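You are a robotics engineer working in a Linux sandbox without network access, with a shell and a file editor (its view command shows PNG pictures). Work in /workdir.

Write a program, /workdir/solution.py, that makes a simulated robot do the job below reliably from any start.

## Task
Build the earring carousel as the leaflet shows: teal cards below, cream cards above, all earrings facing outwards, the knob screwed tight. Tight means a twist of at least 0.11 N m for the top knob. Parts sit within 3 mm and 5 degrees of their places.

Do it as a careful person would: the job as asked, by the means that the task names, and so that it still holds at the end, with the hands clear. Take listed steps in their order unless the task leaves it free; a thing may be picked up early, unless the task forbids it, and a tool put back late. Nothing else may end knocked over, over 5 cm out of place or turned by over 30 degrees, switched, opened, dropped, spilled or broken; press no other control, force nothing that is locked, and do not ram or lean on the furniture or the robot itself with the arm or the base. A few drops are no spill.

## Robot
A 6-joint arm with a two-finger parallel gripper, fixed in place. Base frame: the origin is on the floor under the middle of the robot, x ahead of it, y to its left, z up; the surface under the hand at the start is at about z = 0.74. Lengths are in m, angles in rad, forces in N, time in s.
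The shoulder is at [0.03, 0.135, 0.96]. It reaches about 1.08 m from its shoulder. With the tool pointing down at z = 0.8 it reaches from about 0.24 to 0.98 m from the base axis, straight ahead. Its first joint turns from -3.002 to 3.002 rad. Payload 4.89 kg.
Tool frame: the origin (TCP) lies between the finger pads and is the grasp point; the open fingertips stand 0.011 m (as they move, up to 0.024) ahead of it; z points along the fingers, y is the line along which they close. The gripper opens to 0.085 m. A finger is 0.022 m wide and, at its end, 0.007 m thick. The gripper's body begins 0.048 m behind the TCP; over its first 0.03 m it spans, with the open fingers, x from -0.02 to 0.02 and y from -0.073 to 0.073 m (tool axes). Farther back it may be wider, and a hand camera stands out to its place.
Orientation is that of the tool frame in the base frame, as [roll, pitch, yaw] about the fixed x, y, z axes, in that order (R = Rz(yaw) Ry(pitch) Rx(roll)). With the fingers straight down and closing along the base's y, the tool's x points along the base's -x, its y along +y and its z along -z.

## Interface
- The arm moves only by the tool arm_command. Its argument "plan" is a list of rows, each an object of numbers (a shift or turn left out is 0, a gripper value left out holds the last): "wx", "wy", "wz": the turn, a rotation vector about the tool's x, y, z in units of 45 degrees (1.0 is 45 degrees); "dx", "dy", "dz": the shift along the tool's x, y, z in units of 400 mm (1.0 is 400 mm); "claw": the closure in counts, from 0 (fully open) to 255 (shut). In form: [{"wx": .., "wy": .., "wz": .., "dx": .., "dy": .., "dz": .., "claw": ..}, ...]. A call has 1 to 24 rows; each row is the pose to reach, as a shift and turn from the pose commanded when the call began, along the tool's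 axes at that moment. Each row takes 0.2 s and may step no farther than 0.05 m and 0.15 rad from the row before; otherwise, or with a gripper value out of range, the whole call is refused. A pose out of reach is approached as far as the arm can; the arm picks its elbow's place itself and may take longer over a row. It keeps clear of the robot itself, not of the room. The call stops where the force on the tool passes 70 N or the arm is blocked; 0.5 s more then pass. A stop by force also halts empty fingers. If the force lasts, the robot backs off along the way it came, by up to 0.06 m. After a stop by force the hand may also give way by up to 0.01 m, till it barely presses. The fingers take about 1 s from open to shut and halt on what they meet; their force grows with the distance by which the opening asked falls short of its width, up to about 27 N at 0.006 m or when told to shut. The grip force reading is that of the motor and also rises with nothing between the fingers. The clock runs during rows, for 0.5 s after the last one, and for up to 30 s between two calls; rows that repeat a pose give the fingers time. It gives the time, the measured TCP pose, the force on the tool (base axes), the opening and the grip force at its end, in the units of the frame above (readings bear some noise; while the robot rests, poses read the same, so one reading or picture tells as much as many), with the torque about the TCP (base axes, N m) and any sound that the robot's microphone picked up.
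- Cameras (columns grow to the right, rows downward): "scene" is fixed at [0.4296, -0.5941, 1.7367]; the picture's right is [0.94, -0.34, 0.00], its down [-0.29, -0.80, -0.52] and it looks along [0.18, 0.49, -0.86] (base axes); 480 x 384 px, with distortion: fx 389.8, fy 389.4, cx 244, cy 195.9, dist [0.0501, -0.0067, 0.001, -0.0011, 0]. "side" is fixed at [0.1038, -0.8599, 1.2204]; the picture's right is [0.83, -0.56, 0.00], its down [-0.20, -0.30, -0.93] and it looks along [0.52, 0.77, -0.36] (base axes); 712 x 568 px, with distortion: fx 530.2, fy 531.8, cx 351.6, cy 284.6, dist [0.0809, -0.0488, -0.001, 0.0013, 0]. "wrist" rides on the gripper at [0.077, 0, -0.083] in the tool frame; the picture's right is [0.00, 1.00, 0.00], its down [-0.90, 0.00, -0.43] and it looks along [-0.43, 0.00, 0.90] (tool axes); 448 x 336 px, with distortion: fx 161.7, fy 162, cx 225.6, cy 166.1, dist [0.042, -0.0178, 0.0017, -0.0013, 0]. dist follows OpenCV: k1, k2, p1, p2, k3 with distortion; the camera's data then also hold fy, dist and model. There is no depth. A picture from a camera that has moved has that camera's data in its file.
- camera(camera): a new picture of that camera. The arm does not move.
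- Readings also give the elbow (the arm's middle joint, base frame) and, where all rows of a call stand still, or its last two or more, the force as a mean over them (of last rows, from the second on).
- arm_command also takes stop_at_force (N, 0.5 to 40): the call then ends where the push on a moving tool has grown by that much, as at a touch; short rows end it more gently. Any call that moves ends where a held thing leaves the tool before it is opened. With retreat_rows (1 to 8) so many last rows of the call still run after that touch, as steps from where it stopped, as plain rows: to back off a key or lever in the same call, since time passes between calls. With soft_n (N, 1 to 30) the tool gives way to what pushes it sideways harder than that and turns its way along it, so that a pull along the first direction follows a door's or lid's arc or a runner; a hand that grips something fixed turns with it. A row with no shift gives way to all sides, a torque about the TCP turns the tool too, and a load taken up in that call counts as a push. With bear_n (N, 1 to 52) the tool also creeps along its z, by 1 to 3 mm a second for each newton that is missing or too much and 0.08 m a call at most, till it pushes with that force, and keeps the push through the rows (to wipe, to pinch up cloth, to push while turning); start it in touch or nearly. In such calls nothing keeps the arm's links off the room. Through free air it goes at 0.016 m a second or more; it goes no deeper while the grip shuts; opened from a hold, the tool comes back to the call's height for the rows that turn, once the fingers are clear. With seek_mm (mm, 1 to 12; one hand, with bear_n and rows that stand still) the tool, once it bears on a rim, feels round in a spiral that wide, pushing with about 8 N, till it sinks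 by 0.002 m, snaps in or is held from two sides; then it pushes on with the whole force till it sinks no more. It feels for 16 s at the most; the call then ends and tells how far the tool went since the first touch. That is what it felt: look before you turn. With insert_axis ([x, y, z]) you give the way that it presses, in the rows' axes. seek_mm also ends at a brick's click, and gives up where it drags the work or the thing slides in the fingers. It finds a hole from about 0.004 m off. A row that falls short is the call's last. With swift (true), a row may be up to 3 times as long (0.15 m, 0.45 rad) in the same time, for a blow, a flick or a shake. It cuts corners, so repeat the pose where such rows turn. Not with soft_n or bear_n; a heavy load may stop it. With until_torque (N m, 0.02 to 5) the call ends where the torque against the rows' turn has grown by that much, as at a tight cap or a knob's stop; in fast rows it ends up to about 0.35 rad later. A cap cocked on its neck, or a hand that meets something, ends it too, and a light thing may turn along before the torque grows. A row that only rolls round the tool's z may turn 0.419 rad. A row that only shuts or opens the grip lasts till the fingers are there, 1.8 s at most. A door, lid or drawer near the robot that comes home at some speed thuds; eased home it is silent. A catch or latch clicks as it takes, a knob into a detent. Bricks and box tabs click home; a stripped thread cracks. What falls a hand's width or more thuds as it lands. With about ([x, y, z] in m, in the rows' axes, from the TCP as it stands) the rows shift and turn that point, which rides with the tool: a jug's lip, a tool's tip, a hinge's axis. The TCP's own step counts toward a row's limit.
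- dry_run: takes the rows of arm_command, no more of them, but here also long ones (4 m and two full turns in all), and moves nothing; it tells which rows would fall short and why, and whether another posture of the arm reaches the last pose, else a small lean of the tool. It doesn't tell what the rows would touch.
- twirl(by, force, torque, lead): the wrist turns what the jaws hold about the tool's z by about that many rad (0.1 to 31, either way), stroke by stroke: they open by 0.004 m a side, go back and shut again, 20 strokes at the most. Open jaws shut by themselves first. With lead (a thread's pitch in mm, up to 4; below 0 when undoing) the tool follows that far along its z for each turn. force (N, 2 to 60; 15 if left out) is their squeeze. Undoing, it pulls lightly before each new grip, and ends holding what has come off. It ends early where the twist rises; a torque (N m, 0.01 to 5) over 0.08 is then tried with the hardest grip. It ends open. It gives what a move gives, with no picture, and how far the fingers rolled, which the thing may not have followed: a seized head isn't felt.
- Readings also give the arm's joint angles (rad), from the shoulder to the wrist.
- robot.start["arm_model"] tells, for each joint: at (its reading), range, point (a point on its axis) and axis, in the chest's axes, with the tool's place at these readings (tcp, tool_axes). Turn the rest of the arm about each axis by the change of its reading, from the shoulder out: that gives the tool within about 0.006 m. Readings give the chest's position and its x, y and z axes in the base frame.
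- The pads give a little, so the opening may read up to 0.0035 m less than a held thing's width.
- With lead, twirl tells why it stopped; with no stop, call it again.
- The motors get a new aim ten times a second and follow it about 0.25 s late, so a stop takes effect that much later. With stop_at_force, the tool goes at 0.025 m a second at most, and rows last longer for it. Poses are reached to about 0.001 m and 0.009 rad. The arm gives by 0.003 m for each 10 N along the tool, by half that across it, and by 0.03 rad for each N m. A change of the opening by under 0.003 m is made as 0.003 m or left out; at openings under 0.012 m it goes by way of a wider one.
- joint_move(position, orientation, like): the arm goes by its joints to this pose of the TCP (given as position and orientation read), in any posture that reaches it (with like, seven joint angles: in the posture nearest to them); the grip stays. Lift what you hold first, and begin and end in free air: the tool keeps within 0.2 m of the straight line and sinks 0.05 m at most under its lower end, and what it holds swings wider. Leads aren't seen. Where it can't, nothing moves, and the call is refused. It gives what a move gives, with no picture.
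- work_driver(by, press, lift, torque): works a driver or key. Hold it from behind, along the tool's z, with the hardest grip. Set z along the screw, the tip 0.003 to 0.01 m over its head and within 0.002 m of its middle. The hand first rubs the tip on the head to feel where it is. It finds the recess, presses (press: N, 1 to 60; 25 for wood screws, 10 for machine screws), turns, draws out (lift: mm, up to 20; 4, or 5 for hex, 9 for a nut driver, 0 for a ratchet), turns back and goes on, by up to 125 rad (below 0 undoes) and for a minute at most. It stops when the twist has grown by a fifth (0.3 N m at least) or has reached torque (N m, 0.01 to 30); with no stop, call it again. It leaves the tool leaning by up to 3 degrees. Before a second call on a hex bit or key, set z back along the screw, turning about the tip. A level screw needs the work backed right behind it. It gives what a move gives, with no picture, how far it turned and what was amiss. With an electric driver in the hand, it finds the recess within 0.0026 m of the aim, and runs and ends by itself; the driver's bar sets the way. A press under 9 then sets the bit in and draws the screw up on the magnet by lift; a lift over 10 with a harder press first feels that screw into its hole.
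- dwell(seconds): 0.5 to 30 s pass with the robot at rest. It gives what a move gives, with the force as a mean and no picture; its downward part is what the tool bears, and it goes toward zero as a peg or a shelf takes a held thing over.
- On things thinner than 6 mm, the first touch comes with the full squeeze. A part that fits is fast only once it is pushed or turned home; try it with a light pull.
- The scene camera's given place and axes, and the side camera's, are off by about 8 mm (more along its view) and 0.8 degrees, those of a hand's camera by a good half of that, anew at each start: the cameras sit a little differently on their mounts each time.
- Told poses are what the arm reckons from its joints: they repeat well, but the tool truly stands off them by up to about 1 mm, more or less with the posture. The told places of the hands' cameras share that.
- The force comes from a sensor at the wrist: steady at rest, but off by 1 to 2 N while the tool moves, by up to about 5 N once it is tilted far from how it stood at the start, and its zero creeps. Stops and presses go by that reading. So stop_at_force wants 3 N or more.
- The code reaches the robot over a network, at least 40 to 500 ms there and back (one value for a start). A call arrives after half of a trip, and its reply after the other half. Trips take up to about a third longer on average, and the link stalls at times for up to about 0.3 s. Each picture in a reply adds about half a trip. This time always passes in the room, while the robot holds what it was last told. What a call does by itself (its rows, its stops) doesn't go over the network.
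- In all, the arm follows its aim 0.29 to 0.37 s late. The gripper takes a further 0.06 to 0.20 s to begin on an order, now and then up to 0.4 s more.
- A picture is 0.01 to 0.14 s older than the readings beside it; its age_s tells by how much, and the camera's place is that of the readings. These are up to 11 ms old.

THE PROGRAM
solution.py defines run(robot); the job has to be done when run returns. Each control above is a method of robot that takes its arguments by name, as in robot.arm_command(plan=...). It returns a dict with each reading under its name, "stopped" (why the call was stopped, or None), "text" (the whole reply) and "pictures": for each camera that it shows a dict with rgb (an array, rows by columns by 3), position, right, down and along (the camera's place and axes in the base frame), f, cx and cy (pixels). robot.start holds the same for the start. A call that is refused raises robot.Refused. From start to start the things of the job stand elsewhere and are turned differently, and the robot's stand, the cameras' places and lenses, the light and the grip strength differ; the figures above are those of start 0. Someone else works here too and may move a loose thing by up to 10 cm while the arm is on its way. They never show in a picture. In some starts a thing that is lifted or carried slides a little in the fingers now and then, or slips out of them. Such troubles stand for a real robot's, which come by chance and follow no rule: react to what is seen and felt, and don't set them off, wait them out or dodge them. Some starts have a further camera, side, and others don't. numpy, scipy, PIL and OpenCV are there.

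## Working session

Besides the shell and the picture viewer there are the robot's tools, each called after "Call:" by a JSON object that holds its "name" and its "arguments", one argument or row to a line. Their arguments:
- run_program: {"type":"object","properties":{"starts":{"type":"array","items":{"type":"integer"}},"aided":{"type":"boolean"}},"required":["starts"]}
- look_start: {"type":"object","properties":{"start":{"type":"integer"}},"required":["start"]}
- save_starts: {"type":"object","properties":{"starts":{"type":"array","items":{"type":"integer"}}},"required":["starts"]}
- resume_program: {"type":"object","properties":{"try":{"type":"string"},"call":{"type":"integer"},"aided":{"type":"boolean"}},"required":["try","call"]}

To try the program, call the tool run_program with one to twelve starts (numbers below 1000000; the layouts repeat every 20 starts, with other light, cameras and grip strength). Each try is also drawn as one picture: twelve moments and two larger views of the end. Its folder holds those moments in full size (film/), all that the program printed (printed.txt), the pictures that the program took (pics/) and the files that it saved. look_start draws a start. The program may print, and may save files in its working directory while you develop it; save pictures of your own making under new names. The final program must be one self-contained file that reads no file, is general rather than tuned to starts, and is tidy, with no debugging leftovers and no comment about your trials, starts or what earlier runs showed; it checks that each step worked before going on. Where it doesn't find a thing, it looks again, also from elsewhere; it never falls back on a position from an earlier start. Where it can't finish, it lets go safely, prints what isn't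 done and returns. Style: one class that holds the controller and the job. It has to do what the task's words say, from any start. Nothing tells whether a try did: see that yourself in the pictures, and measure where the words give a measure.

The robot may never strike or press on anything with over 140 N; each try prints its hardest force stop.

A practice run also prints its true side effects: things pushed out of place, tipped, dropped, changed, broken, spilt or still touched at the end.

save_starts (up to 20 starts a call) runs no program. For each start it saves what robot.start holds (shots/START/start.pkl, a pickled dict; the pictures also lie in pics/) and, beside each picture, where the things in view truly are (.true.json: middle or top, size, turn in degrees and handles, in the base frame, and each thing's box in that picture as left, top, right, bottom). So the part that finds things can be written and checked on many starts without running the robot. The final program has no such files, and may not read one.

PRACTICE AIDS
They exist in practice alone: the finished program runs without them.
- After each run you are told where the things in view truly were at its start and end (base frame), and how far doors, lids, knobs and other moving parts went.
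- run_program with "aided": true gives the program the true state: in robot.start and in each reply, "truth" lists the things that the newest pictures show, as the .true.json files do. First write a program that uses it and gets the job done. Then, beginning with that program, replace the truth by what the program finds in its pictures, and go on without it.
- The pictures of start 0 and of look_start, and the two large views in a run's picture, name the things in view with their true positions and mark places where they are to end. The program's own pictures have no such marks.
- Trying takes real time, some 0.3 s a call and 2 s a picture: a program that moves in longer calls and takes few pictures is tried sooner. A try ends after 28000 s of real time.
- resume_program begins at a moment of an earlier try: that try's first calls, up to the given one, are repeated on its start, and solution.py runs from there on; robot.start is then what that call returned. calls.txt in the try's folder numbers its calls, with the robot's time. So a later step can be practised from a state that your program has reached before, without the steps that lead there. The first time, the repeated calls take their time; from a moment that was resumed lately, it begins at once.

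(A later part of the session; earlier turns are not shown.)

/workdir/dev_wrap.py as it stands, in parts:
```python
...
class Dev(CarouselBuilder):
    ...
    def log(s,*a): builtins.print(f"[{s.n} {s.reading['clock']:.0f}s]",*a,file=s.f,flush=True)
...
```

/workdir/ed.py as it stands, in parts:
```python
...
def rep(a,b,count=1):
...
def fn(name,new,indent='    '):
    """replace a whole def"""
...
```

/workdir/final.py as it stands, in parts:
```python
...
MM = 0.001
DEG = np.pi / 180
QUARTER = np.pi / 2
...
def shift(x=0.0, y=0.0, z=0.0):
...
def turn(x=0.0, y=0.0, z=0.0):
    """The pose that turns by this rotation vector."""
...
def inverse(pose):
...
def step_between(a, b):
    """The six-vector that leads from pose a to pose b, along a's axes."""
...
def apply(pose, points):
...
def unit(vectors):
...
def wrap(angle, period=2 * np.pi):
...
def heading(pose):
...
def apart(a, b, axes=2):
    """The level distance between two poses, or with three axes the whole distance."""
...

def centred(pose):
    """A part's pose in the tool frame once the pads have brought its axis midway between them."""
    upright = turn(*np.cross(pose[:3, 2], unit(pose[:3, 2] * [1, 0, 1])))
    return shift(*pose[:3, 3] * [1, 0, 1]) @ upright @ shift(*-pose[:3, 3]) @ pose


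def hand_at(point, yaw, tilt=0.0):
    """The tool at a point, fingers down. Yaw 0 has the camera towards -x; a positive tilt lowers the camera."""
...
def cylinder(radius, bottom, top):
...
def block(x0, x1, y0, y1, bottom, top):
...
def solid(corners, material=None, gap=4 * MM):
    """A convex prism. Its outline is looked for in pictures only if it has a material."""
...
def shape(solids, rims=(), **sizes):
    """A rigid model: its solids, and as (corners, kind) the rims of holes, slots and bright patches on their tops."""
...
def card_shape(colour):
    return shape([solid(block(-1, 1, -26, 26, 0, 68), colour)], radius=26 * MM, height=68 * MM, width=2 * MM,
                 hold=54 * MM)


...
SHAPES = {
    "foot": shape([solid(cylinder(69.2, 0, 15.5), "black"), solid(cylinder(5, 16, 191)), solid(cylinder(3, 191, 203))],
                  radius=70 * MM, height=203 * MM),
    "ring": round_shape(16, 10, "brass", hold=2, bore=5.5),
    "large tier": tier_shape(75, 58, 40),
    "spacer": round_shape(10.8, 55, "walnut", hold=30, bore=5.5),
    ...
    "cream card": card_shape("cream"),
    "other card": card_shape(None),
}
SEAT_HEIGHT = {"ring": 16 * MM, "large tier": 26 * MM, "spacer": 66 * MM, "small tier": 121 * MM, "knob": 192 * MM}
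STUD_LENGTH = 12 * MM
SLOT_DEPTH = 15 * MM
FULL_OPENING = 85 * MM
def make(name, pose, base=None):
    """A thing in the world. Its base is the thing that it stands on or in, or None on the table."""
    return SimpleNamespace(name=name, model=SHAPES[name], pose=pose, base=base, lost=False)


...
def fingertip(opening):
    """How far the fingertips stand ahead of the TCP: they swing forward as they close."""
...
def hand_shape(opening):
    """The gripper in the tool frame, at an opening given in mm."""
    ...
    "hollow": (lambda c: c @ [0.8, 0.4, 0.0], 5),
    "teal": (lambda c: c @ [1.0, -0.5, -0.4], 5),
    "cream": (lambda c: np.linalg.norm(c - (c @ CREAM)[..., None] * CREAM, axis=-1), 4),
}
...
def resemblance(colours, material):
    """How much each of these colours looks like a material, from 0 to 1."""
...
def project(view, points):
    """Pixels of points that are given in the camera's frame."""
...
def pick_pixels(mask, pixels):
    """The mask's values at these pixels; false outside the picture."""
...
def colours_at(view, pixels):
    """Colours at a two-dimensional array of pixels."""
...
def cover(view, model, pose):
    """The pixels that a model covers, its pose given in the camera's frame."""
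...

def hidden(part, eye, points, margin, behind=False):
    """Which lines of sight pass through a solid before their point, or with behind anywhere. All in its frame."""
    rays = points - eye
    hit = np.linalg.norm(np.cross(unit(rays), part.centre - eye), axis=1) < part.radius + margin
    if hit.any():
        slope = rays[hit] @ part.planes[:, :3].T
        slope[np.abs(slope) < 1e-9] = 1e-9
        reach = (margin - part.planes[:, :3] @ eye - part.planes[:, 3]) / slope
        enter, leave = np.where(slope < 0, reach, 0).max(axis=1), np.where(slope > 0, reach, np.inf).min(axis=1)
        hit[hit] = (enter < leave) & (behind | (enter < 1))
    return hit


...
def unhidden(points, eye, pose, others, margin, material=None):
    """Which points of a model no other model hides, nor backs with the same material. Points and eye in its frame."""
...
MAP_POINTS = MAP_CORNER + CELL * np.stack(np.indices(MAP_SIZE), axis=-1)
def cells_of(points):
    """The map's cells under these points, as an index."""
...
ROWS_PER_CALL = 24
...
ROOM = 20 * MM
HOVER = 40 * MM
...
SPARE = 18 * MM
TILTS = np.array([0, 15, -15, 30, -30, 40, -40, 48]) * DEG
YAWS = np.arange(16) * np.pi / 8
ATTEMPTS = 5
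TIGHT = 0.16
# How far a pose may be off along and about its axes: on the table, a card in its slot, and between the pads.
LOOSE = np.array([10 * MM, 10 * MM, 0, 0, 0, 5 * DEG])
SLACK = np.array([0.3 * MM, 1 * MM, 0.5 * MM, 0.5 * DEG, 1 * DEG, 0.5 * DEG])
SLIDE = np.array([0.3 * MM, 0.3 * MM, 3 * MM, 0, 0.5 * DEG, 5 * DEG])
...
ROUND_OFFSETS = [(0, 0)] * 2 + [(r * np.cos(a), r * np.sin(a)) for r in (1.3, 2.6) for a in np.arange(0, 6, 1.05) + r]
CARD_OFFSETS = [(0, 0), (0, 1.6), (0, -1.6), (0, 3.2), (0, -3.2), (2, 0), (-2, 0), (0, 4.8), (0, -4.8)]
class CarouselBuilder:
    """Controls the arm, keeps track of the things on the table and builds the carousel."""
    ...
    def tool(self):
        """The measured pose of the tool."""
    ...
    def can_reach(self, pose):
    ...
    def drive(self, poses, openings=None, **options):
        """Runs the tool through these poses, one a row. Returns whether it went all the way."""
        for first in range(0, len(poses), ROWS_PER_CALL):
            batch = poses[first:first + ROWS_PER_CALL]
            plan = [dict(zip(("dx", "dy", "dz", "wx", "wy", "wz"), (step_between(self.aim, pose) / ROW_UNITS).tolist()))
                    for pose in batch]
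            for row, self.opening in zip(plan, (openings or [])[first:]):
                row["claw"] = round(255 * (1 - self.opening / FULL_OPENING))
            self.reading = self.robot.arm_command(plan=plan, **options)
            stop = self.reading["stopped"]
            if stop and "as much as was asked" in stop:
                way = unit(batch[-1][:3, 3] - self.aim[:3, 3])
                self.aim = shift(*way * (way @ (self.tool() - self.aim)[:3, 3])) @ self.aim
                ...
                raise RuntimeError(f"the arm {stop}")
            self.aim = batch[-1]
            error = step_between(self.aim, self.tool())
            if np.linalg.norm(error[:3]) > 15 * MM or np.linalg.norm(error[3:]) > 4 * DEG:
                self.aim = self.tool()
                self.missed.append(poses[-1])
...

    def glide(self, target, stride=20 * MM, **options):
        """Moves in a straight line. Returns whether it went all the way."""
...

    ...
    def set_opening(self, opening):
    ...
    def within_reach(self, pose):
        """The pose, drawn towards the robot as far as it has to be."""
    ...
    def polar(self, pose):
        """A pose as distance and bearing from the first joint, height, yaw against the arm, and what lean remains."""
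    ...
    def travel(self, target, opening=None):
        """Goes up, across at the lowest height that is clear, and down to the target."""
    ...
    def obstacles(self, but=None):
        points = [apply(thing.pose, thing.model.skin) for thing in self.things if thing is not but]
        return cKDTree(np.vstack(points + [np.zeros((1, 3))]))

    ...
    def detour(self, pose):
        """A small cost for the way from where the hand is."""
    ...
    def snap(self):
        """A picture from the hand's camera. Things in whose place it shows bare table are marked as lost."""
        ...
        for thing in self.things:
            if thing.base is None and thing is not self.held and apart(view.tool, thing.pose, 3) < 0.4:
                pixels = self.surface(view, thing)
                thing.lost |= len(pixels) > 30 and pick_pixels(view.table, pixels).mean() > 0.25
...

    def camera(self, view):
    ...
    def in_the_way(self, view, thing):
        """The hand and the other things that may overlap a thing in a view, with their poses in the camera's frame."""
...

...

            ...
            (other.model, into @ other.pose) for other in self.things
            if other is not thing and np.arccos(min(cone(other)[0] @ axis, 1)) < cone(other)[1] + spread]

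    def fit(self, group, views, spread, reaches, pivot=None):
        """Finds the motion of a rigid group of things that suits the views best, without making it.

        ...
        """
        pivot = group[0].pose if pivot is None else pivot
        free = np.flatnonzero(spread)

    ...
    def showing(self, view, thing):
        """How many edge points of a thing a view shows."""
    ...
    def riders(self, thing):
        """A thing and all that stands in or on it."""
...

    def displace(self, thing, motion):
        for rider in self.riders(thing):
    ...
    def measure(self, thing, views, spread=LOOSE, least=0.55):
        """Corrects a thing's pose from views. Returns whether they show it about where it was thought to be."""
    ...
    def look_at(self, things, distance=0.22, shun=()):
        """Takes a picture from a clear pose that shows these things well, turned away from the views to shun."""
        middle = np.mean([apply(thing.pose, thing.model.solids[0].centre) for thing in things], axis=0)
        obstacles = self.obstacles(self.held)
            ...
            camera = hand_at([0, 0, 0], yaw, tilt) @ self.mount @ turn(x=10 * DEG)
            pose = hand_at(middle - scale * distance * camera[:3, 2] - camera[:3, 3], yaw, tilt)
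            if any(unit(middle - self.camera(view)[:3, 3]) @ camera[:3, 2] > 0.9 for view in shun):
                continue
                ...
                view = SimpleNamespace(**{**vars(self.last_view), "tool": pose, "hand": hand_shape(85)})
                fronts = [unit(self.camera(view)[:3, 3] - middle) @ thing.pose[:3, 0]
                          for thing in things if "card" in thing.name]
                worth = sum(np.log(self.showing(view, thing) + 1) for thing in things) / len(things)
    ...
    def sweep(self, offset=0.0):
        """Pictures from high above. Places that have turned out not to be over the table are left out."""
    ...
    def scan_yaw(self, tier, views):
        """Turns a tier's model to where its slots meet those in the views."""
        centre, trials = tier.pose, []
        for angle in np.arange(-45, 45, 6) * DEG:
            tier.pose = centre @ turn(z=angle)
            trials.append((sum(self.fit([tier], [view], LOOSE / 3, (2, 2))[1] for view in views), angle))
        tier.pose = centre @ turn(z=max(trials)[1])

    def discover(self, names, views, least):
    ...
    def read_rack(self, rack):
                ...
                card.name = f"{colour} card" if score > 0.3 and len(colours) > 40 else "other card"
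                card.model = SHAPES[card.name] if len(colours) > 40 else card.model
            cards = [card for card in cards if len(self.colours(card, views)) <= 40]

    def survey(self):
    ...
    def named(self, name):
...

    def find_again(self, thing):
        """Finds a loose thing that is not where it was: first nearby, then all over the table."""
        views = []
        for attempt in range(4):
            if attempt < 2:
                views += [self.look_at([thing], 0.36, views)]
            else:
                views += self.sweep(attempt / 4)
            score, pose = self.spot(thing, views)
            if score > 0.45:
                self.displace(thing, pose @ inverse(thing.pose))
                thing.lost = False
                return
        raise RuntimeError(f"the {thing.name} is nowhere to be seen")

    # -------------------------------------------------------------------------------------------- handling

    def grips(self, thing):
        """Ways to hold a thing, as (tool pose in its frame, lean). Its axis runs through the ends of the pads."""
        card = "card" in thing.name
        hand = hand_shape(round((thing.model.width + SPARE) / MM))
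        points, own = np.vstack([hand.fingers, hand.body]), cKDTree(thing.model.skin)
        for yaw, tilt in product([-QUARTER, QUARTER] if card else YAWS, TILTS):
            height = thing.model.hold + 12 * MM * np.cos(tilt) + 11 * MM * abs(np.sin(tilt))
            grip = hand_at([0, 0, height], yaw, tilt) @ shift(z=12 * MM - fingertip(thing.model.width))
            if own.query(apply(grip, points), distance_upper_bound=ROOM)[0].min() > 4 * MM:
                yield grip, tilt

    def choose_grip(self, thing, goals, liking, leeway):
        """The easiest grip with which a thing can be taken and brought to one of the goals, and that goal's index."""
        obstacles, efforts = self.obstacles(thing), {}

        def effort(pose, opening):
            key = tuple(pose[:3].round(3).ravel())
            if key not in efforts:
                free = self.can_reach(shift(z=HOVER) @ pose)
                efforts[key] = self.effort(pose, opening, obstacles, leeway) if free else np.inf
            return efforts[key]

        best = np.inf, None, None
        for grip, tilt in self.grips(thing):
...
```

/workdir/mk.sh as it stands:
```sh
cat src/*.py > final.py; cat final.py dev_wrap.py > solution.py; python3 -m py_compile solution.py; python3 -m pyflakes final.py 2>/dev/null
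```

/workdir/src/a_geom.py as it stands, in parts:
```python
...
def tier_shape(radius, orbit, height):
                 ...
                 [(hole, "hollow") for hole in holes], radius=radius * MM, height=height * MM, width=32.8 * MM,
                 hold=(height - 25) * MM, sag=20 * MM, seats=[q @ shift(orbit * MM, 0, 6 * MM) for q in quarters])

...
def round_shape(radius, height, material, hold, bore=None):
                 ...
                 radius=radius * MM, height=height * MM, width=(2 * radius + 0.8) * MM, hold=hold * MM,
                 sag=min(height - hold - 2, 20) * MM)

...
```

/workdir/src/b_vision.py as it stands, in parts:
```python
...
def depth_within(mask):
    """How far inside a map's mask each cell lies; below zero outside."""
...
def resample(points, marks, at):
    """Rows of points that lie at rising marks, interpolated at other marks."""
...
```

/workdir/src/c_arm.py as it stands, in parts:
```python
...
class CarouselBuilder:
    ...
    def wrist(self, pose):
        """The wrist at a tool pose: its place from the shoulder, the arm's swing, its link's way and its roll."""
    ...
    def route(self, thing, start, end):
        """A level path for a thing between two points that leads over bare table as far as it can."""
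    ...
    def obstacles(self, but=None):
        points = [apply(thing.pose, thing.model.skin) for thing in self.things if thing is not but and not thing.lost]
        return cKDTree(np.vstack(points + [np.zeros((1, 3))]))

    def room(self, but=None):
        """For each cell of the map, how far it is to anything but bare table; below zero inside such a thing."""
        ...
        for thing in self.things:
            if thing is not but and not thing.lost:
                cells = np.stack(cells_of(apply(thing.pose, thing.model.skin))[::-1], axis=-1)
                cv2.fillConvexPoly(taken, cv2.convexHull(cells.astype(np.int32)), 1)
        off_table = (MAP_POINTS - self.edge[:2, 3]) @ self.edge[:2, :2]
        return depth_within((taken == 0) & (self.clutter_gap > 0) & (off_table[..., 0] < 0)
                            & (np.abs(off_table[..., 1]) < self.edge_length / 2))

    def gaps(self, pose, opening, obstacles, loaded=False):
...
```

View /workdir/v/a.png

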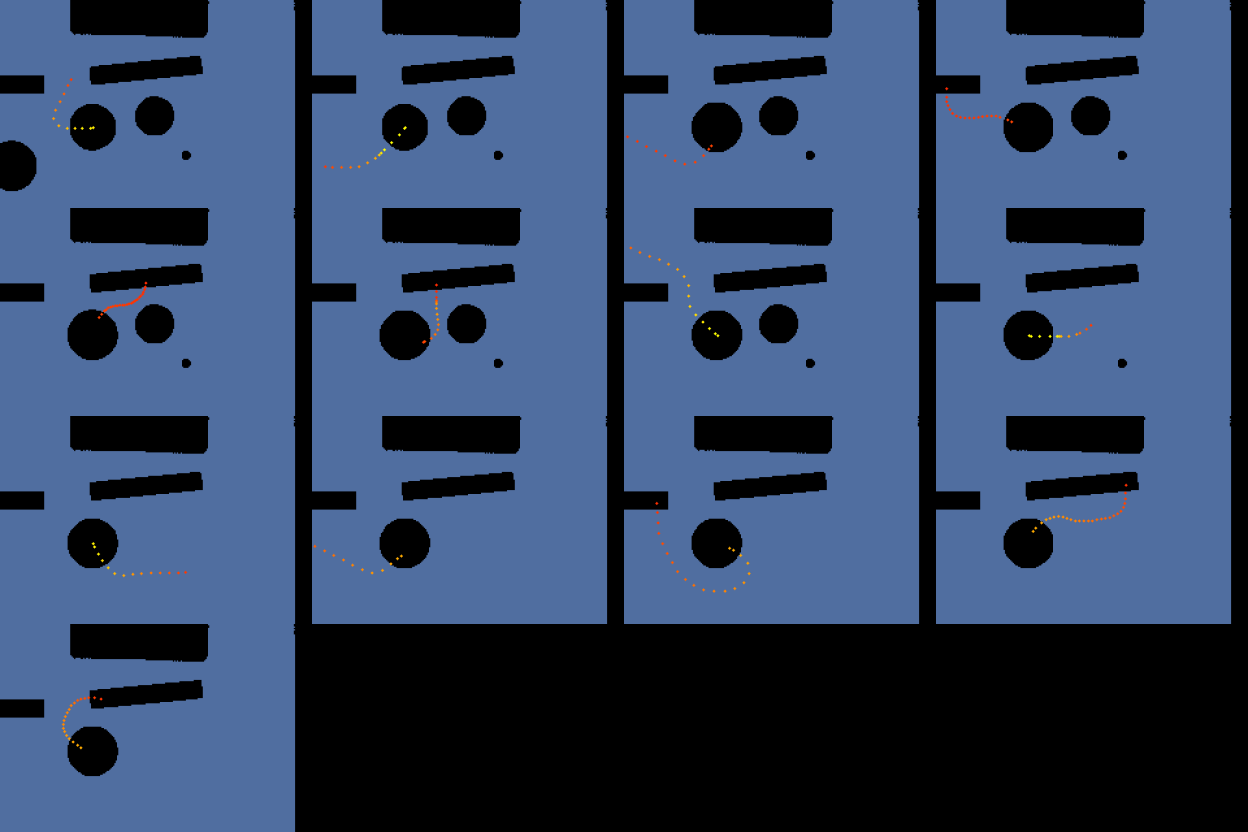

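```bash
cd /workdir && cat > e1.py <<'E'
from ed import *
# ---------------- geometry
rep('''def centred(pose):''','''def leaning(pose):
    """The angle between a pose's z axis and the vertical."""
    return np.arccos(np.clip(pose[2, 2], -1, 1))


def centred(pose):''')
rep('''hold=(height - 25) * MM, sag=20 * MM, seats=[q @ shift(orbit * MM, 0, 6 * MM) for q in quarters])''',
'''hold=(height - 25) * MM, waist=(height - 13) * MM, sag=20 * MM,
                 seats=[q @ shift(orbit * MM, 0, 6 * MM) for q in quarters])''')
rep("                 sag=min(height - hold - 2, 20) * MM)","                 waist=height / 2 * MM, sag=min(height - hold - 2, 20) * MM)")
rep('''    return shape([solid(block(-1, 1, -26, 26, 0, 68), colour)], radius=26 * MM, height=68 * MM, width=2 * MM,
                 hold=54 * MM, sag=9 * MM)''','''    return shape([solid(block(-1, 1, -26, 26, 0, 68), colour)], radius=26 * MM, height=68 * MM, width=2 * MM,
                 hold=54 * MM, sag=9 * MM)''')
rep('''    "other card": card_shape(None),
''','''    "other card": card_shape(None),
    "table edge": shape([solid(block(-60, 0, -130, 130, -0.1, 0), "table")]),
''')
rep('''    """A thing in the world. Its base is the thing that it stands on or in, or None on the table."""
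    return SimpleNamespace(name=name, model=SHAPES[name], pose=pose, base=base, lost=False)
''','''    """A thing in the world. Its base is the rack, tier or foot that it sits in or on, or None if it is loose."""
    return SimpleNamespace(name=name, model=SHAPES[name], pose=pose, base=base, lost=False, done=False, face=None)


def middle(thing):
    return apply(thing.pose, thing.model.centre)


def resting(model, rotation, point):
    """The pose in which a model, so turned, rests on a level top with its middle over a point of that top."""
    pose = rotation @ shift(*-model.centre)
    return shift(*point) @ shift(z=-apply(pose, model.skin)[:, 2].min()) @ pose


def turned_over(model):
    """The half turns about a model's middle: none, and about its x, y and z."""
    return [shift(*model.centre) @ turn(*np.pi * axis) @ shift(*-model.centre) for axis in np.eye(4, 3, -1)]
''')
rep('''    "teal": (lambda c: c @ [1.0, -0.5, -0.4], 5),
''','''    "table": (lambda c: c @ [1.0, 0.0, -1.0], 5),
    "teal": (lambda c: c @ [1.0, -0.5, -0.4], 5),
''')
# ---------------- vision
rep('''def hidden(part, eye''','''def sight_lines(view):
    """For each pixel the point that it shows at a depth of 1, in the camera's frame."""
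    pixels = np.stack(np.indices(view.valid.shape)[::-1], axis=-1)
    return np.dstack([(pixels - view.centre) / view.focal, np.ones(view.valid.shape)])


def depth_image(view, model, pose):
    """The depth at which each pixel shows a model, whose pose is given in the camera's frame."""
    depth, lines, eye = np.full(view.valid.shape, np.inf), sight_lines(view), inverse(pose)[:3, 3]
    for part in model.solids:
        mask = cover(view, SimpleNamespace(solids=[part]), pose)
        slope = lines[mask] @ pose[:3, :3] @ part.planes[:, :3].T
        reach = -(part.planes[:, :3] @ eye + part.planes[:, 3]) / np.minimum(slope, -1e-9)
        depth[mask] = np.minimum(depth[mask], np.where(slope < -0.02, reach, 0).max(axis=1))
    return depth


def silhouette_worth(views, model, turns, centres, floor):
    """For many poses of a model at once: the sum of the views' evidence over its silhouettes, and their area."""
    hull = ConvexHull(np.vstack([part.corners for part in model.solids]))
    a, b, c = hull.points[hull.simplices].transpose(1, 0, 2)
    facets, rotations = np.cross(b - a, c - a) / 4, turns.as_matrix()
    samples = np.random.default_rng(0).permutation(model.skin)[:150] - model.centre
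    points = centres[:, None] + samples @ rotations.transpose(0, 2, 1)
    worth, area = np.zeros((2, len(centres)))
    for view in views:
        local = apply(inverse(view.camera), points)
        columns, rows = np.clip(np.round(project(view, local)), 0, np.subtract(view.valid.shape[::-1], 1)).astype(int).T
        evidence = view.evidence[rows, columns].T * (local[..., 2] < view.depth[rows, columns].T + 3 * MM)
        size = np.abs(np.einsum("ni,nij->nj", unit(centres - view.camera[:3, 3]), rotations) @ facets.T).sum(axis=1)
        worth += size * np.where(points[..., 2] < floor - 2 * MM, -1, evidence).mean(axis=1)
        area += size * (evidence != 0).mean(axis=1)
    return worth, area


def best_silhouette(views, model, turns, centres, freedom, floor):
    """Breeds the best pose from seeds, varying them along and about the base axes that freedom names."""
    random = np.random.default_rng(0)
    for scale in np.geomspace(1, 0.05, 10):
        best = np.tile(np.argsort(-silhouette_worth(views, model, turns, centres, floor)[0])[:50], 20)
        steps = random.normal(size=(len(best), 6)) * np.repeat([8 * MM, 25 * DEG], 3) * scale * freedom
        steps[:50] = 0
        turns, centres = Rotation.from_rotvec(steps[:, 3:]) * turns[best], centres[best] + steps[:, :3]
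    return shift(*centres[0]) @ turn(*turns[0].as_rotvec()) @ shift(*-model.centre)


def pattern(face):
    """The share of a card's face that differs from its ground colour."""
    return np.mean(np.linalg.norm(face[np.isfinite(face[..., 0])], axis=-1) > 0.4) if np.isfinite(face).any() else 0.0


def correlation(a, b):
    """How alike two card faces are where both were seen, from -1 to 1."""
    both = np.isfinite(a + b)[..., 0]
    if both.sum() < 150:
        return 0.0
    a, b = (face[both] - face[both].mean(axis=0) for face in (a, b))
    return np.sum(a * b) / (np.linalg.norm(a) * np.linalg.norm(b))


def hidden(part, eye''')
rep("for thing in self.things if thing is not but and not thing.lost]\n        return cKDTree","for thing in self.things if thing is not but]\n        return cKDTree")
rep("            if thing is not but and not thing.lost:\n","            if thing is not but:\n")
rep('''            self.aim = batch[-1]
            error =''','''            self.aim = batch[-1]
            if self.held and not self.gripping(self.held):
                raise RuntimeError(f"the {self.held.name} has left the fingers")
            error =''')
rep('''    def glide(self''','''    def gripping(self, thing):
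        """Whether the fingers stand as far apart as they do on this thing."""
        return abs(self.reading["width"] - thing.model.width) < min(4 * MM, thing.model.width / 2)

    def glide(self''')
rep('''            if thing.base is None and thing is not self.held and apart(view.tool, thing.pose, 3) < 0.4:
''','''            if thing.base is None and thing is not self.held and apart(view.tool, thing.pose, 3) < 0.4 and not thing.lost:
''')
rep("            if other is not thing and np.arccos(","            if other is not thing and not other.lost\n            and np.arccos(")
rep('''        pivot = group[0].pose if pivot is None else pivot
''','''        if pivot is None:
            pivot = group[0].pose if leaning(group[0].pose) < 10 * DEG else shift(*middle(group[0]))
''')
rep("        middle = np.mean([apply(thing.pose, thing.model.solids[0].centre)","        focus = np.mean([apply(thing.pose, thing.model.solids[0].centre)")
rep("hand_at(middle - scale","hand_at(focus - scale")
rep("unit(middle - self.camera(view)[:3, 3])","unit(focus - self.camera(view)[:3, 3])")
rep("fronts = [unit(self.camera(view)[:3, 3] - middle) @ thing.pose[:3, 0]\n                          for thing in things if \"card\" in thing.name]",
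    "fronts = [unit(self.camera(view)[:3, 3] - focus) @ thing.pose[:3, 0]\n                          for thing in things if \"card\" in thing.name and thing.base]")
fn('find_again','''
    def find_again(self, thing):
        """Finds a rack or the foot when it is not where it was: first nearby, then all over the table."""
        views, before = [], thing.pose
        for attempt in range(4):
            if attempt < 2:
                views += [self.look_at([thing], 0.36, views)]
            else:
                views += self.sweep(attempt / 4)
            score, pose = self.spot(thing, views)
            if score > 0.45:
                angle = wrap(heading(pose) - heading(before), np.pi) if thing.name == "rack" else 0.0
                self.displace(thing, shift(*(pose - before)[:3, 3]) @ before @ turn(z=angle) @ inverse(before))
                thing.lost = False
                for tier in [rider for rider in self.riders(thing) if "tier" in rider.name]:
                    self.scan_yaw(tier, [self.look_at([tier], 0.24)])
                return
        raise RuntimeError(f"the {thing.name} is nowhere to be seen")

    def weigh_pixels(self, view, thing):
        """Notes in a view how much each pixel speaks for or against a lost thing, and what may hide it there."""
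        view.camera = self.camera(view)
        lines = sight_lines(view) @ view.camera[:3, :3].T
        ground = view.camera[:3, 3] + lines * (self.table - view.camera[2, 3]) / np.minimum(lines[..., 2:], -1e-3)
        rival = np.maximum(view.table, 0.85 * (depth_within(self.table_top())[cells_of(ground)] < 4 * MM))
        view.depth = np.full(view.valid.shape, np.inf)
        for other in self.things:
            if not other.lost and other is not self.held:
                depth = depth_image(view, other.model, inverse(view.camera) @ other.pose)
                material = other.model.solids[0].material
                alike = resemblance(view.rgb, material) if material else 0.8
                rival = np.maximum(rival, alike * ndimage.binary_dilation(np.isfinite(depth), iterations=2))
                view.depth = np.minimum(view.depth, depth)
        view.evidence = (resemblance(view.rgb, thing.model.solids[0].material) - rival) * view.usable
        view.evidence[[0, -1]] = view.evidence[:, [0, -1]] = 0

    def free_seats(self, carrier, but=None):
        """The empty slots of a rack or tier."""
        cards = [rider for rider in self.riders(carrier)[1:] if rider is not but]
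        return [seat for seat in carrier.model.seats if all(apart(card.pose, carrier.pose @ seat) > 20 * MM for card in cards)]

    def guesses(self, thing, views):
        """Poses that suit the views, as (pose, freedom, base): at rest on the table, in a slot, on the rod, anyhow."""
        model, random, foot = thing.model, np.random.default_rng(0), self.named("foot")
        eyes = np.vstack([np.tile(view.camera[:3, 3], (np.sum(view.evidence > 0.4), 1)) for view in views])
        lines = np.vstack([sight_lines(view)[view.evidence > 0.4] @ view.camera[:3, :3].T for view in views])
        if len(lines) < 10:
            return

        def seeds(heights):
            chosen = random.integers(len(lines), size=len(heights))
            return eyes[chosen] + lines[chosen] * ((heights - eyes[chosen, 2]) / np.minimum(lines[chosen, 2], -0.1))[:, None]

        def breed(turns, centres, freedom):
            return best_silhouette(views, model, turns, centres, freedom, self.table), np.array(freedom)

        yaws = Rotation.from_rotvec(random.uniform(0, 2 * np.pi, (3000, 1)) * [0, 0, 1])
        for tip in [-QUARTER] if "card" in thing.name else [0] if "tier" in thing.name else [0, QUARTER]:
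            height = apply(resting(model, turn(y=tip), [0, 0, self.table]), model.centre)[2]
            yield *breed(yaws * Rotation.from_rotvec([0, tip, 0]), seeds(np.full(3000, height)), [1, 1, 0, 0, 0, 1]), None
        yield *breed(Rotation.random(12000, 0), seeds(self.table + 0.22 * random.random(12000) ** 3), [1] * 6), None
        if "card" in thing.name:
            for carrier in self.things:
                for seat in self.free_seats(carrier, thing) if hasattr(carrier.model, "seats") else []:
                    yield carrier.pose @ seat, np.zeros(6), carrier
        else:
            heights = random.uniform(SEAT_HEIGHT[thing.name], foot.model.height, (3000, 1)) * [0, 0, 1]
            yield *breed(yaws, foot.pose[:3, 3] + model.centre + heights, [0, 0, 1, 0, 0, 1]), foot

    def search(self, thing, views):
        """Moves a lost thing's model to where it explains the views best. Returns how well its edges are confirmed."""
        def worth(pose):
            turns, centres = Rotation.from_matrix(pose[None, :3, :3]), apply(pose, [thing.model.centre])
            return np.ravel(silhouette_worth(views, thing.model, turns, centres, self.table))

        best = 0.0, 0.0, thing.pose, None
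        for pose, freedom, base in list(self.guesses(thing, views)):
            if worth(pose)[0] < max(0.2 * worth(pose)[1], 1e-4):
                continue
            thing.pose = pose
            near = sorted(views, key=lambda view: -self.showing(view, thing))[:3]
            if "tier" in thing.name:
                self.scan_yaw(thing, near[:2])
            spread = np.where(freedom, [3 * MM] * 3 + [5 * DEG] * 3, [0.5 * MM] * 2 + [0, 0, 0, 0.5 * DEG])
            motion, confirmed, expected = self.fit([thing], near, spread, (4, 3, 2, 2), shift(*middle(thing)))
            share = confirmed / (expected + 5)
            merit = worth(motion @ thing.pose)[0] * (0.3 + share) * (0.85 if freedom.all() else 1)
            if merit > best[0]:
                best = merit, share, motion @ thing.pose, base
        thing.pose, thing.base = best[2:]
        return best[1]

    def locate(self, thing):
        """Finds a loose part, however it has come to lie: first near where it was, then all over the table."""
        before, views, share = thing.pose, [], 0.0
        thing.pose, thing.base = resting(thing.model, np.eye(4), [*middle(thing)[:2], self.table]), None
        for attempt in range(10):
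            if attempt in (3, 7) and share < 0.3:
                new = self.sweep(attempt / 14)
            else:
                new = [self.look_at([thing], (0.19 if share else 0.27) + thing.model.radius, views[-2:])]
            for view in new:
                self.weigh_pixels(view, thing)
            views += new
            aimed, share = middle(thing), self.search(thing, views)
            if attempt and len(new) == 1 and np.linalg.norm(middle(thing) - aimed) < 40 * MM and share > 0.72 - 0.04 * attempt:
                thing.lost = False
                self.orient(thing, views[-2:], before)
                return
        raise RuntimeError(f"the {thing.name} is nowhere to be seen")

    def face(self, card, view):
        """The front of a card as a view shows it: log colours against its ground colour, nan where it is not seen."""
        pose = inverse(self.camera(view)) @ card.pose
        eye = inverse(pose)[:3, 3]
        points = np.array(list(product([1], np.arange(-23, 24, 2), np.arange(3, 66, 2)))) * MM
        pixels = project(view, apply(pose, points))
        seen = pick_pixels(view.valid, pixels) & unhidden(points, eye, pose, self.in_the_way(view, card), 2 * MM)
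        if seen.sum() < 100 or unit(eye - card.model.centre)[0] < 0.25:
            return np.full((len(points), 3), np.nan)
        colours = np.log(np.maximum(colours_at(view, pixels[None])[0], 0) + 10)
        return np.where(seen[:, None], colours - np.median(colours[seen], axis=0), np.nan)

    def orient(self, thing, views, before):
        """Settles which end of a part is its top and which side of a card its front, where the outline can't tell."""
        if "tier" in thing.name:
            return
        poses, merits = [thing.pose @ half for half in turned_over(thing.model)], []
        for thing.pose in poses:
            if "card" in thing.name:
                faces = [face for face in (self.face(thing, view) for view in views) if np.isfinite(face).any()]
                merit = max((correlation(face, thing.face) - 0.35 for face in faces), default=0.0)
                merits.append(merit - 0.02 * np.linalg.norm(step_between(before, thing.pose)[3:]))
            else:
                merits.append(0.01 * thing.pose[2, 2] + (thing.name == "knob") * self.hole_shows(thing, views))
        thing.pose = poses[np.argmax(merits)]

    def hole_shows(self, knob, views):
        """Above zero if the views show the knob's hole where it should be, or no hole on its top."""
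        total = 0.0
        for view, (height, sign) in product(views, [(0.0, -1), (knob.model.height, 1)]):
            pose = inverse(self.camera(view)) @ knob.pose @ shift(z=height)
            if sign * unit(inverse(pose)[:3, 3])[2] > 0.25:
                rings = [cylinder(radius, 0, 0) for radius in (1, 8)]
                inner, outer = (np.median(colours_at(view, project(view, apply(pose, ring))[None])) for ring in rings)
                total += sign * (inner / outer - 0.75)
        return total

    def find_lost(self):
        for thing in sorted(self.things, key=lambda thing: -thing.model.extent):
            if thing.lost:
                self.find_again(thing) if thing.name in ("foot", "rack") else self.locate(thing)
''')
rep('''        centre, trials = tier.pose, []
''','''        centre, trials = tier.pose, []
''')
rep('''        tier.pose = centre @ turn(z=max(trials)[1])
''','''        tier.pose, motion = centre, centre @ turn(z=max(trials)[1]) @ inverse(centre)
        for thing in [tier] + [rider for rider in self.things if rider.base is tier]:
            thing.pose = motion @ thing.pose
''')
rep('''        tier.pose, motion = centre, centre @ turn(z=max(trials)[1]) @ inverse(centre)
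        for thing in [tier] + [rider for rider in self.things if rider.base is tier]:
            thing.pose = motion @ thing.pose
''','''        tier.pose = centre
        self.displace(tier, centre @ turn(z=max(trials)[1]) @ inverse(centre))
''')
rep('''        off_table = (MAP_POINTS - self.edge[:2, 3]) @ self.edge[:2, :2]
        return depth_within((taken == 0) & (self.clutter_gap > 0) & (off_table[..., 0] < 0)
                            & (np.abs(off_table[..., 1]) < self.edge_length / 2))
''','''        return depth_within((taken == 0) & self.table_top())
''')
rep('''    def room(self''','''    def table_top(self):
        """The cells of the map that lie on the table and under no clutter."""
        outward, sideways = np.moveaxis((MAP_POINTS - self.edge[:2, 3]) @ self.edge[:2, :2], -1, 0)
        return (self.clutter_gap > 0) & (outward < 0) & (np.abs(sideways) < self.edge_length / 2)

    def room(self''')
rep('''                card.model = SHAPES[card.name] if len(colours) > 40 else card.model
''','''                card.model = SHAPES[card.name] if len(colours) > 40 else card.model
                card.face = self.face(card, views[-1])
''')
E
python3 e1.py; cat > src/e_job.py <<'E'

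    # -------------------------------------------------------------------------------------------- handling

    def grips(self, thing):
        """Ways to hold a thing, as (tool pose in its frame, lean). Its axis runs through the ends of the pads."""
        model, card = thing.model, "card" in thing.name
        hand = hand_shape(round((model.width + SPARE) / MM))
        points, own = np.vstack([hand.fingers, hand.body]), cKDTree(model.skin)
        frame, hold, least, yaws, tilts = np.eye(4), model.hold, 0.0, [-QUARTER, QUARTER] if card else YAWS, TILTS
        if not card and leaning(thing.pose) > 40 * DEG:
            # A part that has tipped over is taken across its waist, from just above what it lies on.
            waist, ground = apply(thing.pose, [0, 0, model.waist]), apply(thing.pose, model.skin)[:, 2].min()
            frame = inverse(thing.pose) @ shift(*waist[:2], ground) @ turn(z=np.arctan2(*thing.pose[1::-1, 2]))
            hold, least, tilts = 2 * MM, waist[2] - ground, WIDE_TILTS
            yaws = YAWS if leaning(thing.pose) > 175 * DEG else [0, np.pi]
        for yaw, tilt in product(yaws, tilts):
            height = max(hold + 12 * MM * np.cos(tilt) + 11 * MM * abs(np.sin(tilt)), least)
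            grip = frame @ hand_at([0, 0, height], yaw, tilt) @ shift(z=12 * MM - fingertip(model.width))
            if own.query(apply(grip, points), distance_upper_bound=ROOM)[0].min() > 4 * MM:
                yield grip, tilt

    def approach(self, thing, distance):
        """The shift from a grip on a thing to where the hand comes from: above, but for a card along its plane."""
        return shift(*distance * thing.pose[:3, 2]) if "card" in thing.name else shift(z=distance)

    def choose_grip(self, thing, goals, liking, leeway=0.0):
        """The easiest grip with which a thing can be taken and brought to one of the goals: cost, grip, goal's index."""
        obstacles, efforts = self.obstacles(thing), {}

        def effort(pose, opening):
            key = tuple(pose[:3].round(3).ravel())
            if key not in efforts:
                free = self.can_reach(shift(z=HOVER) @ pose)
                efforts[key] = self.effort(pose, opening, obstacles, leeway) if free else np.inf
            return efforts[key]

        best = np.inf, None, None
        for grip, tilt in self.grips(thing):
            cost, start = liking(tilt), thing.pose @ grip
            if cost < best[0]:
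                cost += effort(start, thing.model.width + SPARE) + self.detour(start)
            if cost < best[0] and leaning(thing.pose) > 10 * DEG:
                cost += effort(self.approach(thing, HOVER) @ start, thing.model.width + SPARE)
            for index, goal in enumerate(goals if cost < best[0] else []):
                end = goal @ grip
                if abs(end[2, 1]) < 0.2 and end[2, 2] < -0.3:
                    total = cost + effort(end, self.release_opening(thing)) + 3 * max(end[2, 2] + 0.65, 0)
                    total += 0.06 * abs(self.polar(end)[3] - self.polar(start)[3])
                    if total < best[0]:
                        best = total, grip, index
        return best

    def release_opening(self, thing):
        return 13 * MM if "card" in thing.name else thing.model.width + SPARE

    def grasp(self, thing, grip):
        """Closes the fingers on a thing. One that stands upright is measured on the way down."""
        views, card = [], "card" in thing.name
        standing = thing.base is not None if card else leaning(thing.pose) < 3 * DEG
        for height in (3.5 * HOVER, HOVER) if standing and not card else (HOVER,):
            self.travel(self.within_reach(self.approach(thing, height) @ thing.pose @ grip), thing.model.width + SPARE)
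            if standing:
                views.append(self.snap())
                measured = self.bearer(thing)
                measured.lost |= not self.measure(measured, views, LOOSE / 10 if thing.base else LOOSE, 0.4)
            for other in self.things:
                if other.lost:
                    raise RuntimeError(f"the {other.name} is not where it was")
        self.glide(self.approach(thing, HOVER - 8 * MM) @ thing.pose @ grip)
        arrived = self.glide(thing.pose @ grip, 5 * MM, stop_at_force=6)
        if arrived:
            self.set_opening(0.0)
        if not (arrived and self.gripping(thing)):
            thing.lost = True
            self.set_opening(thing.model.width + SPARE)
            self.glide(self.approach(thing, HOVER) @ self.aim)
            raise RuntimeError(f"the fingers did not close on the {thing.name}")

    def pick(self, thing, grip):
        """Takes a thing and lifts it clear."""
        self.grasp(thing, grip)
        source, base = thing.pose, thing.base
        self.held, self.in_hand, thing.base = thing, centred(inverse(self.tool()) @ source), None
        self.rise(SLOT_DEPTH + thing.model.sag + 5 * MM if "card" in thing.name else HOVER, 8 * MM)
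        if "card" not in thing.name and leaning(source) < 3 * DEG:
            self.check_hold(self.snap())
            if self.held_height(source) < HOVER - 6 * MM and base is None:
                self.set_down(source)
                raise RuntimeError(f"the {thing.name} slid in the fingers")

    def check_hold(self, view):
        """Measures how an upright held part sits between the pads, in case it has slid or turned."""
        thing, start = self.held, self.held.pose
        across = start[:3, :3].T @ view.tool[:3, 1]
        contact = shift(z=(thing.model.hold + thing.model.height) / 2) @ turn(z=np.arctan2(-across[0], across[1]))
        before = self.fit([thing], [view], np.zeros(6), (2,))[1]
        best = before + 2, start
        for sag in np.arange(0, min(thing.model.height - thing.model.hold, 30 * MM), 6 * MM):
            thing.pose = shift(z=-sag) @ start
            motion, confirmed, expected = self.fit([thing], [view], SLIDE, (6, 3, 2, 2), start @ contact)
            if confirmed > max(0.4 * expected, best[0]):
                best = confirmed, motion @ thing.pose
            if confirmed > 0.85 * expected:
                break
        # A small change in height is more likely an error of sight than a slide.
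        rise = best[1][2, 3] - start[2, 3]
        thing.pose = shift(z=-rise * (rise > -1.5 * MM)) @ best[1]
        self.in_hand = inverse(view.tool) @ thing.pose

    def holding_at(self, pose, height=0.0):
        """The tool's pose that puts the held thing at a height above a pose."""
        return shift(z=height) @ pose @ inverse(self.in_hand)

    def held_height(self, pose):
        return (self.tool() @ self.in_hand)[2, 3] - pose[2, 3]

    def let_go(self, pose, base):
        thing, self.held = self.held, None
        thing.pose, thing.base = pose, base
        self.set_opening(self.release_opening(thing))
        self.rise(HOVER)

    def free_spots(self, thing):
        """Roomy points on the bare table in easy reach, the best first. Being near the thing counts a little."""
        points, room = MAP_POINTS[::10, ::10].reshape(-1, 2), self.room(thing)[::10, ::10].ravel()
        merit = (np.minimum(room, 0.15) - 0.3 * np.abs(np.linalg.norm(points - self.shoulder[:2], axis=1) - 0.55)
                 - 0.1 * np.linalg.norm(points - thing.pose[:2, 3], axis=1))
        return [[*point, self.table] for point in points[np.argsort(-merit)[:30:10]]]

    def set_down(self, pose):
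        """Lowers the held thing to a pose until it or the fingers touch, and lets go."""
        if apart(self.aim, self.holding_at(pose)) > 3 * MM or abs(leaning(self.aim) - leaning(self.holding_at(pose))) > 3 * DEG:
            self.travel(self.holding_at(pose, self.held.model.sag + 12 * MM))
        self.glide(self.holding_at(pose, -2 * MM), 3 * MM, stop_at_force=4)
        self.let_go(pose, None)

    def hover_over(self, carrier, seat, height):
        """Brings the held thing over its seat and measures both afresh. Returns the seat's pose as seen from there."""
        for attempt in range(3):
            self.travel(self.holding_at(carrier.pose @ seat, height))
            view = self.snap()
            if "card" not in self.held.name:
                self.check_hold(view)
            centre = carrier.pose[:3, 3]
            if self.measure(carrier, [view], LOOSE / 10, 0.35):
                goal = carrier.pose @ seat
                self.displace(carrier, shift(*centre - carrier.pose[:3, 3]))
                return goal
            self.find_again(self.bearer(carrier))
        raise RuntimeError(f"the {carrier.name} can't be made out")

    def enter(self, carrier, seat, rim, depth, offsets, force):
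        """Lowers the held thing until it is so deep past a rim, whose height over the seat is given.

        Where it lands on the rim, it is measured again and tried a little aside. Returns where it is heading.
        """
        landings, hover = {}, rim + self.held.model.sag + 5 * MM
        for offset in offsets:
            if landings and min(landings.values()) < max(landings.values()) - depth:
                offset = min(landings, key=landings.get)
            goal = self.hover_over(carrier, seat, hover) @ shift(*np.multiply(offset, MM))
            if self.glide(self.holding_at(goal, rim + 3 * MM), 4 * MM, stop_at_force=force + 2):
                self.glide(self.holding_at(goal, rim - depth - 4 * MM), 1.6 * MM, stop_at_force=force)
            height = self.tool()[2, 3]
            if height < max([self.holding_at(goal, rim)[2, 3], *landings.values()]) - depth:
                return goal
            landings[offset] = height
            self.rise(hover - self.held_height(goal))
        raise RuntimeError(f"the {self.held.name} does not go in")

    def slot_in(self, carrier, seat):
        """Puts the held card into a slot of a rack or tier."""
        goal = self.enter(carrier, seat, SLOT_DEPTH, 5 * MM, CARD_OFFSETS, 3)
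        self.glide(self.holding_at(goal, 0.5 * MM), 2 * MM, stop_at_force=5)
        self.let_go(carrier.pose @ seat, carrier)

    # -------------------------------------------------------------------------------------------- things that lie awkwardly

    def move_part(self, thing, leeway):
        """Puts a part on an open place, as nearly upright as one grip allows. Returns whether a grip was found."""
        for tip in (0, QUARTER) if leaning(thing.pose) > 40 * DEG and "tier" not in thing.name else (0,):
            rolls = YAWS + np.arctan2(*thing.pose[2, 1::-1]) if tip else [0, ]
            goals = [resting(thing.model, turn(z=yaw) @ turn(y=tip) @ turn(z=roll), spot)
                     for spot in self.free_spots(thing) for yaw in YAWS[::2] for roll in rolls]
            if thing.name in ("ring", "spacer"):
                goals += [goal @ turned_over(thing.model)[1] for goal in goals]
            _, grip, index = self.choose_grip(thing, [shift(z=10 * MM) @ goal for goal in goals], lambda tilt: 0.0, leeway)
            if grip is not None:
                upright = leaning(thing.pose) < 3 * DEG
                self.pick(thing, grip)
                self.set_down(goals[index])
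                thing.lost = not upright
                return True
        return False

    def rack_seats(self, card):
        """The empty slots of both racks as (rack, seat), with the card facing either way."""
        return [(rack, seat @ turn(z=yaw)) for rack in self.things if rack.name == "rack"
                for seat in self.free_seats(rack, card) for yaw in (0, np.pi)]

    def move_card(self, card, leeway):
        """Stands a card in a rack. Returns whether a grip was found."""
        seats = [(rack, seat) for rack, seat in self.rack_seats(card) if apart(card.pose, rack.pose @ seat) > 20 * MM]
        _, grip, index = self.choose_grip(card, [rack.pose @ seat for rack, seat in seats], abs, leeway)
        if grip is not None:
            self.pick(card, grip)
            self.slot_in(*seats[index])
        return grip is not None

    def lay_flat(self):
        """Lays the held card on the open table, face up, by leaning it back on its lower edge."""
        card = self.held
        goals = [resting(card.model, turn(z=yaw) @ turn(y=-35 * DEG), spot) for spot in self.free_spots(card) for yaw in YAWS]
        obstacles = self.obstacles(card)
        self.set_down(min(goals, key=lambda goal: self.effort(self.holding_at(goal), 30 * MM, obstacles)
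                          + self.detour(self.holding_at(goal))))
        card.lost = True

    def drag(self, card, poses, spots):
        """Presses two fingertips on one of these spots of a card and slides it through these poses."""
        obstacles, options = self.obstacles(card), []
        motions = [pose @ inverse(card.pose) for pose in poses]
        for (rank, spot), yaw in product(enumerate(spots), YAWS):
            start = hand_at(apply(card.pose, spot) + [0, 0, MM + fingertip(PRESS_OPENING)], yaw)
            cost = 0.3 * rank + self.detour(start) + 5 * abs(start[:3, 1] @ card.pose[:3, 0])
            path = [motion @ start for motion in motions]
            if np.abs(np.diff([self.wrist(pose)[3] for pose in path])).max() < 2:
                for pose in path[::2] + path[-1:]:
                    cost += self.effort(pose, PRESS_OPENING, obstacles, 10 * MM) / len(path) if cost < np.inf else 0
                options.append((cost, path))
        cost, path = min(options, key=lambda option: option[0], default=(np.inf, None))
        if cost == np.inf:
            return False
        self.travel(shift(z=HOVER / 2) @ path[0], PRESS_OPENING)
        self.glide(shift(z=-4 * MM) @ path[0], 3 * MM, stop_at_force=3)
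        for first in range(0, len(path), ROWS_PER_CALL):
            level = shift(z=self.aim[2, 3] - path[0][2, 3])
            self.drive([level @ pose for pose in path[first:first + ROWS_PER_CALL]], bear_n=PRESS)
        card.pose = poses[-1]
        self.rise(HOVER, 8 * MM)
        return True

    def sliding(self, card, points, angle):
        """The poses of a card whose middle follows level points, and which turns by an angle towards the end."""
        centre = middle(card)
        lengths = np.r_[0, np.cumsum(np.linalg.norm(np.diff(points, axis=0), axis=1))]
        places = resample(points, lengths, np.linspace(0, lengths[-1], int(lengths[-1] / (10 * MM)) + 2))
        angles = np.linspace(0, angle, int(abs(angle) / 0.1) + 2)
        steps = [(place, 0.0) for place in places] + [(places[-1], angle) for angle in angles]
        return [shift(*place, centre[2]) @ turn(z=angle) @ shift(*-centre) @ card.pose for place, angle in steps]

    def slide_card(self, card, goals, liking):
        """Slides a card that can't be gripped: into the open, up to the table's edge, and at last part way over it."""
        model, flat = card.model, abs(card.pose[2, 0]) > 0.98 and middle(card)[2] < self.table + 6 * MM
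        spots = [np.array([0, y, z]) * MM for z in (22, 34, 46, 10, 58) for y in (0, -14, 14)]
        if not flat:
            spots.sort(key=lambda spot: apply(card.pose, spot)[2])
            path = self.route(card, middle(card), self.free_spots(card)[0])[:10]
            done, card.lost = self.drag(card, self.sliding(card, path, 0.0), spots), True
            return done
        lying = resting(model, turn(y=QUARTER) @ turn(z=np.pi * (card.pose[2, 0] > 0)), [OVERHANG - model.height / 2, 0, MM])
        start, options = card.pose, []
        for along in np.arange(0.1 - self.edge_length / 2, self.edge_length / 2 - 0.1, 0.04):
            card.pose = self.edge @ shift(y=along) @ lying
            room = self.room(card)[cells_of(apply(card.pose, [0, 0, -40 * MM]))]
            if room > 0.06:
                options.append((self.choose_grip(card, goals, liking)[0] + 3 * apart(card.pose, start), along))
        card.pose = start
        if min(options, default=(np.inf,))[0] == np.inf:
            return False
        for overhang in (-RUN_UP, 0.0):
            goal = self.edge @ shift(overhang, min(options)[1]) @ lying
            end = apply(goal, model.centre)
            path = self.route(card, middle(card), end) if overhang else np.array([middle(card)[:2], end[:2]])
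            angle = wrap(np.arctan2(*goal[1::-1, 2]) - np.arctan2(*card.pose[1::-1, 2]))
            if not self.drag(card, self.sliding(card, path, angle), spots if overhang else spots[:1]):
                return False
            views = [self.look_at([card], 0.2)]
            card.lost = not self.measure(card, views)
            if card.lost or apart(card.pose, goal) > 25 * MM:
                break
            self.measure_edge(goal, views)
        return True

    def measure_edge(self, near, views):
        """Corrects the table's edge from views that show it near a pose."""
        along = apply(inverse(self.edge), near[:3, 3])[1]
        piece = make("table edge", self.edge @ shift(y=along))
        motion, confirmed, _ = self.fit([piece], views, [6 * MM, 0, 0, 0, 0, 1 * DEG], (8, 4, 2))
        if confirmed > 12:
            self.edge = motion @ self.edge

    def fetch(self, thing, carrier, seats, liking):
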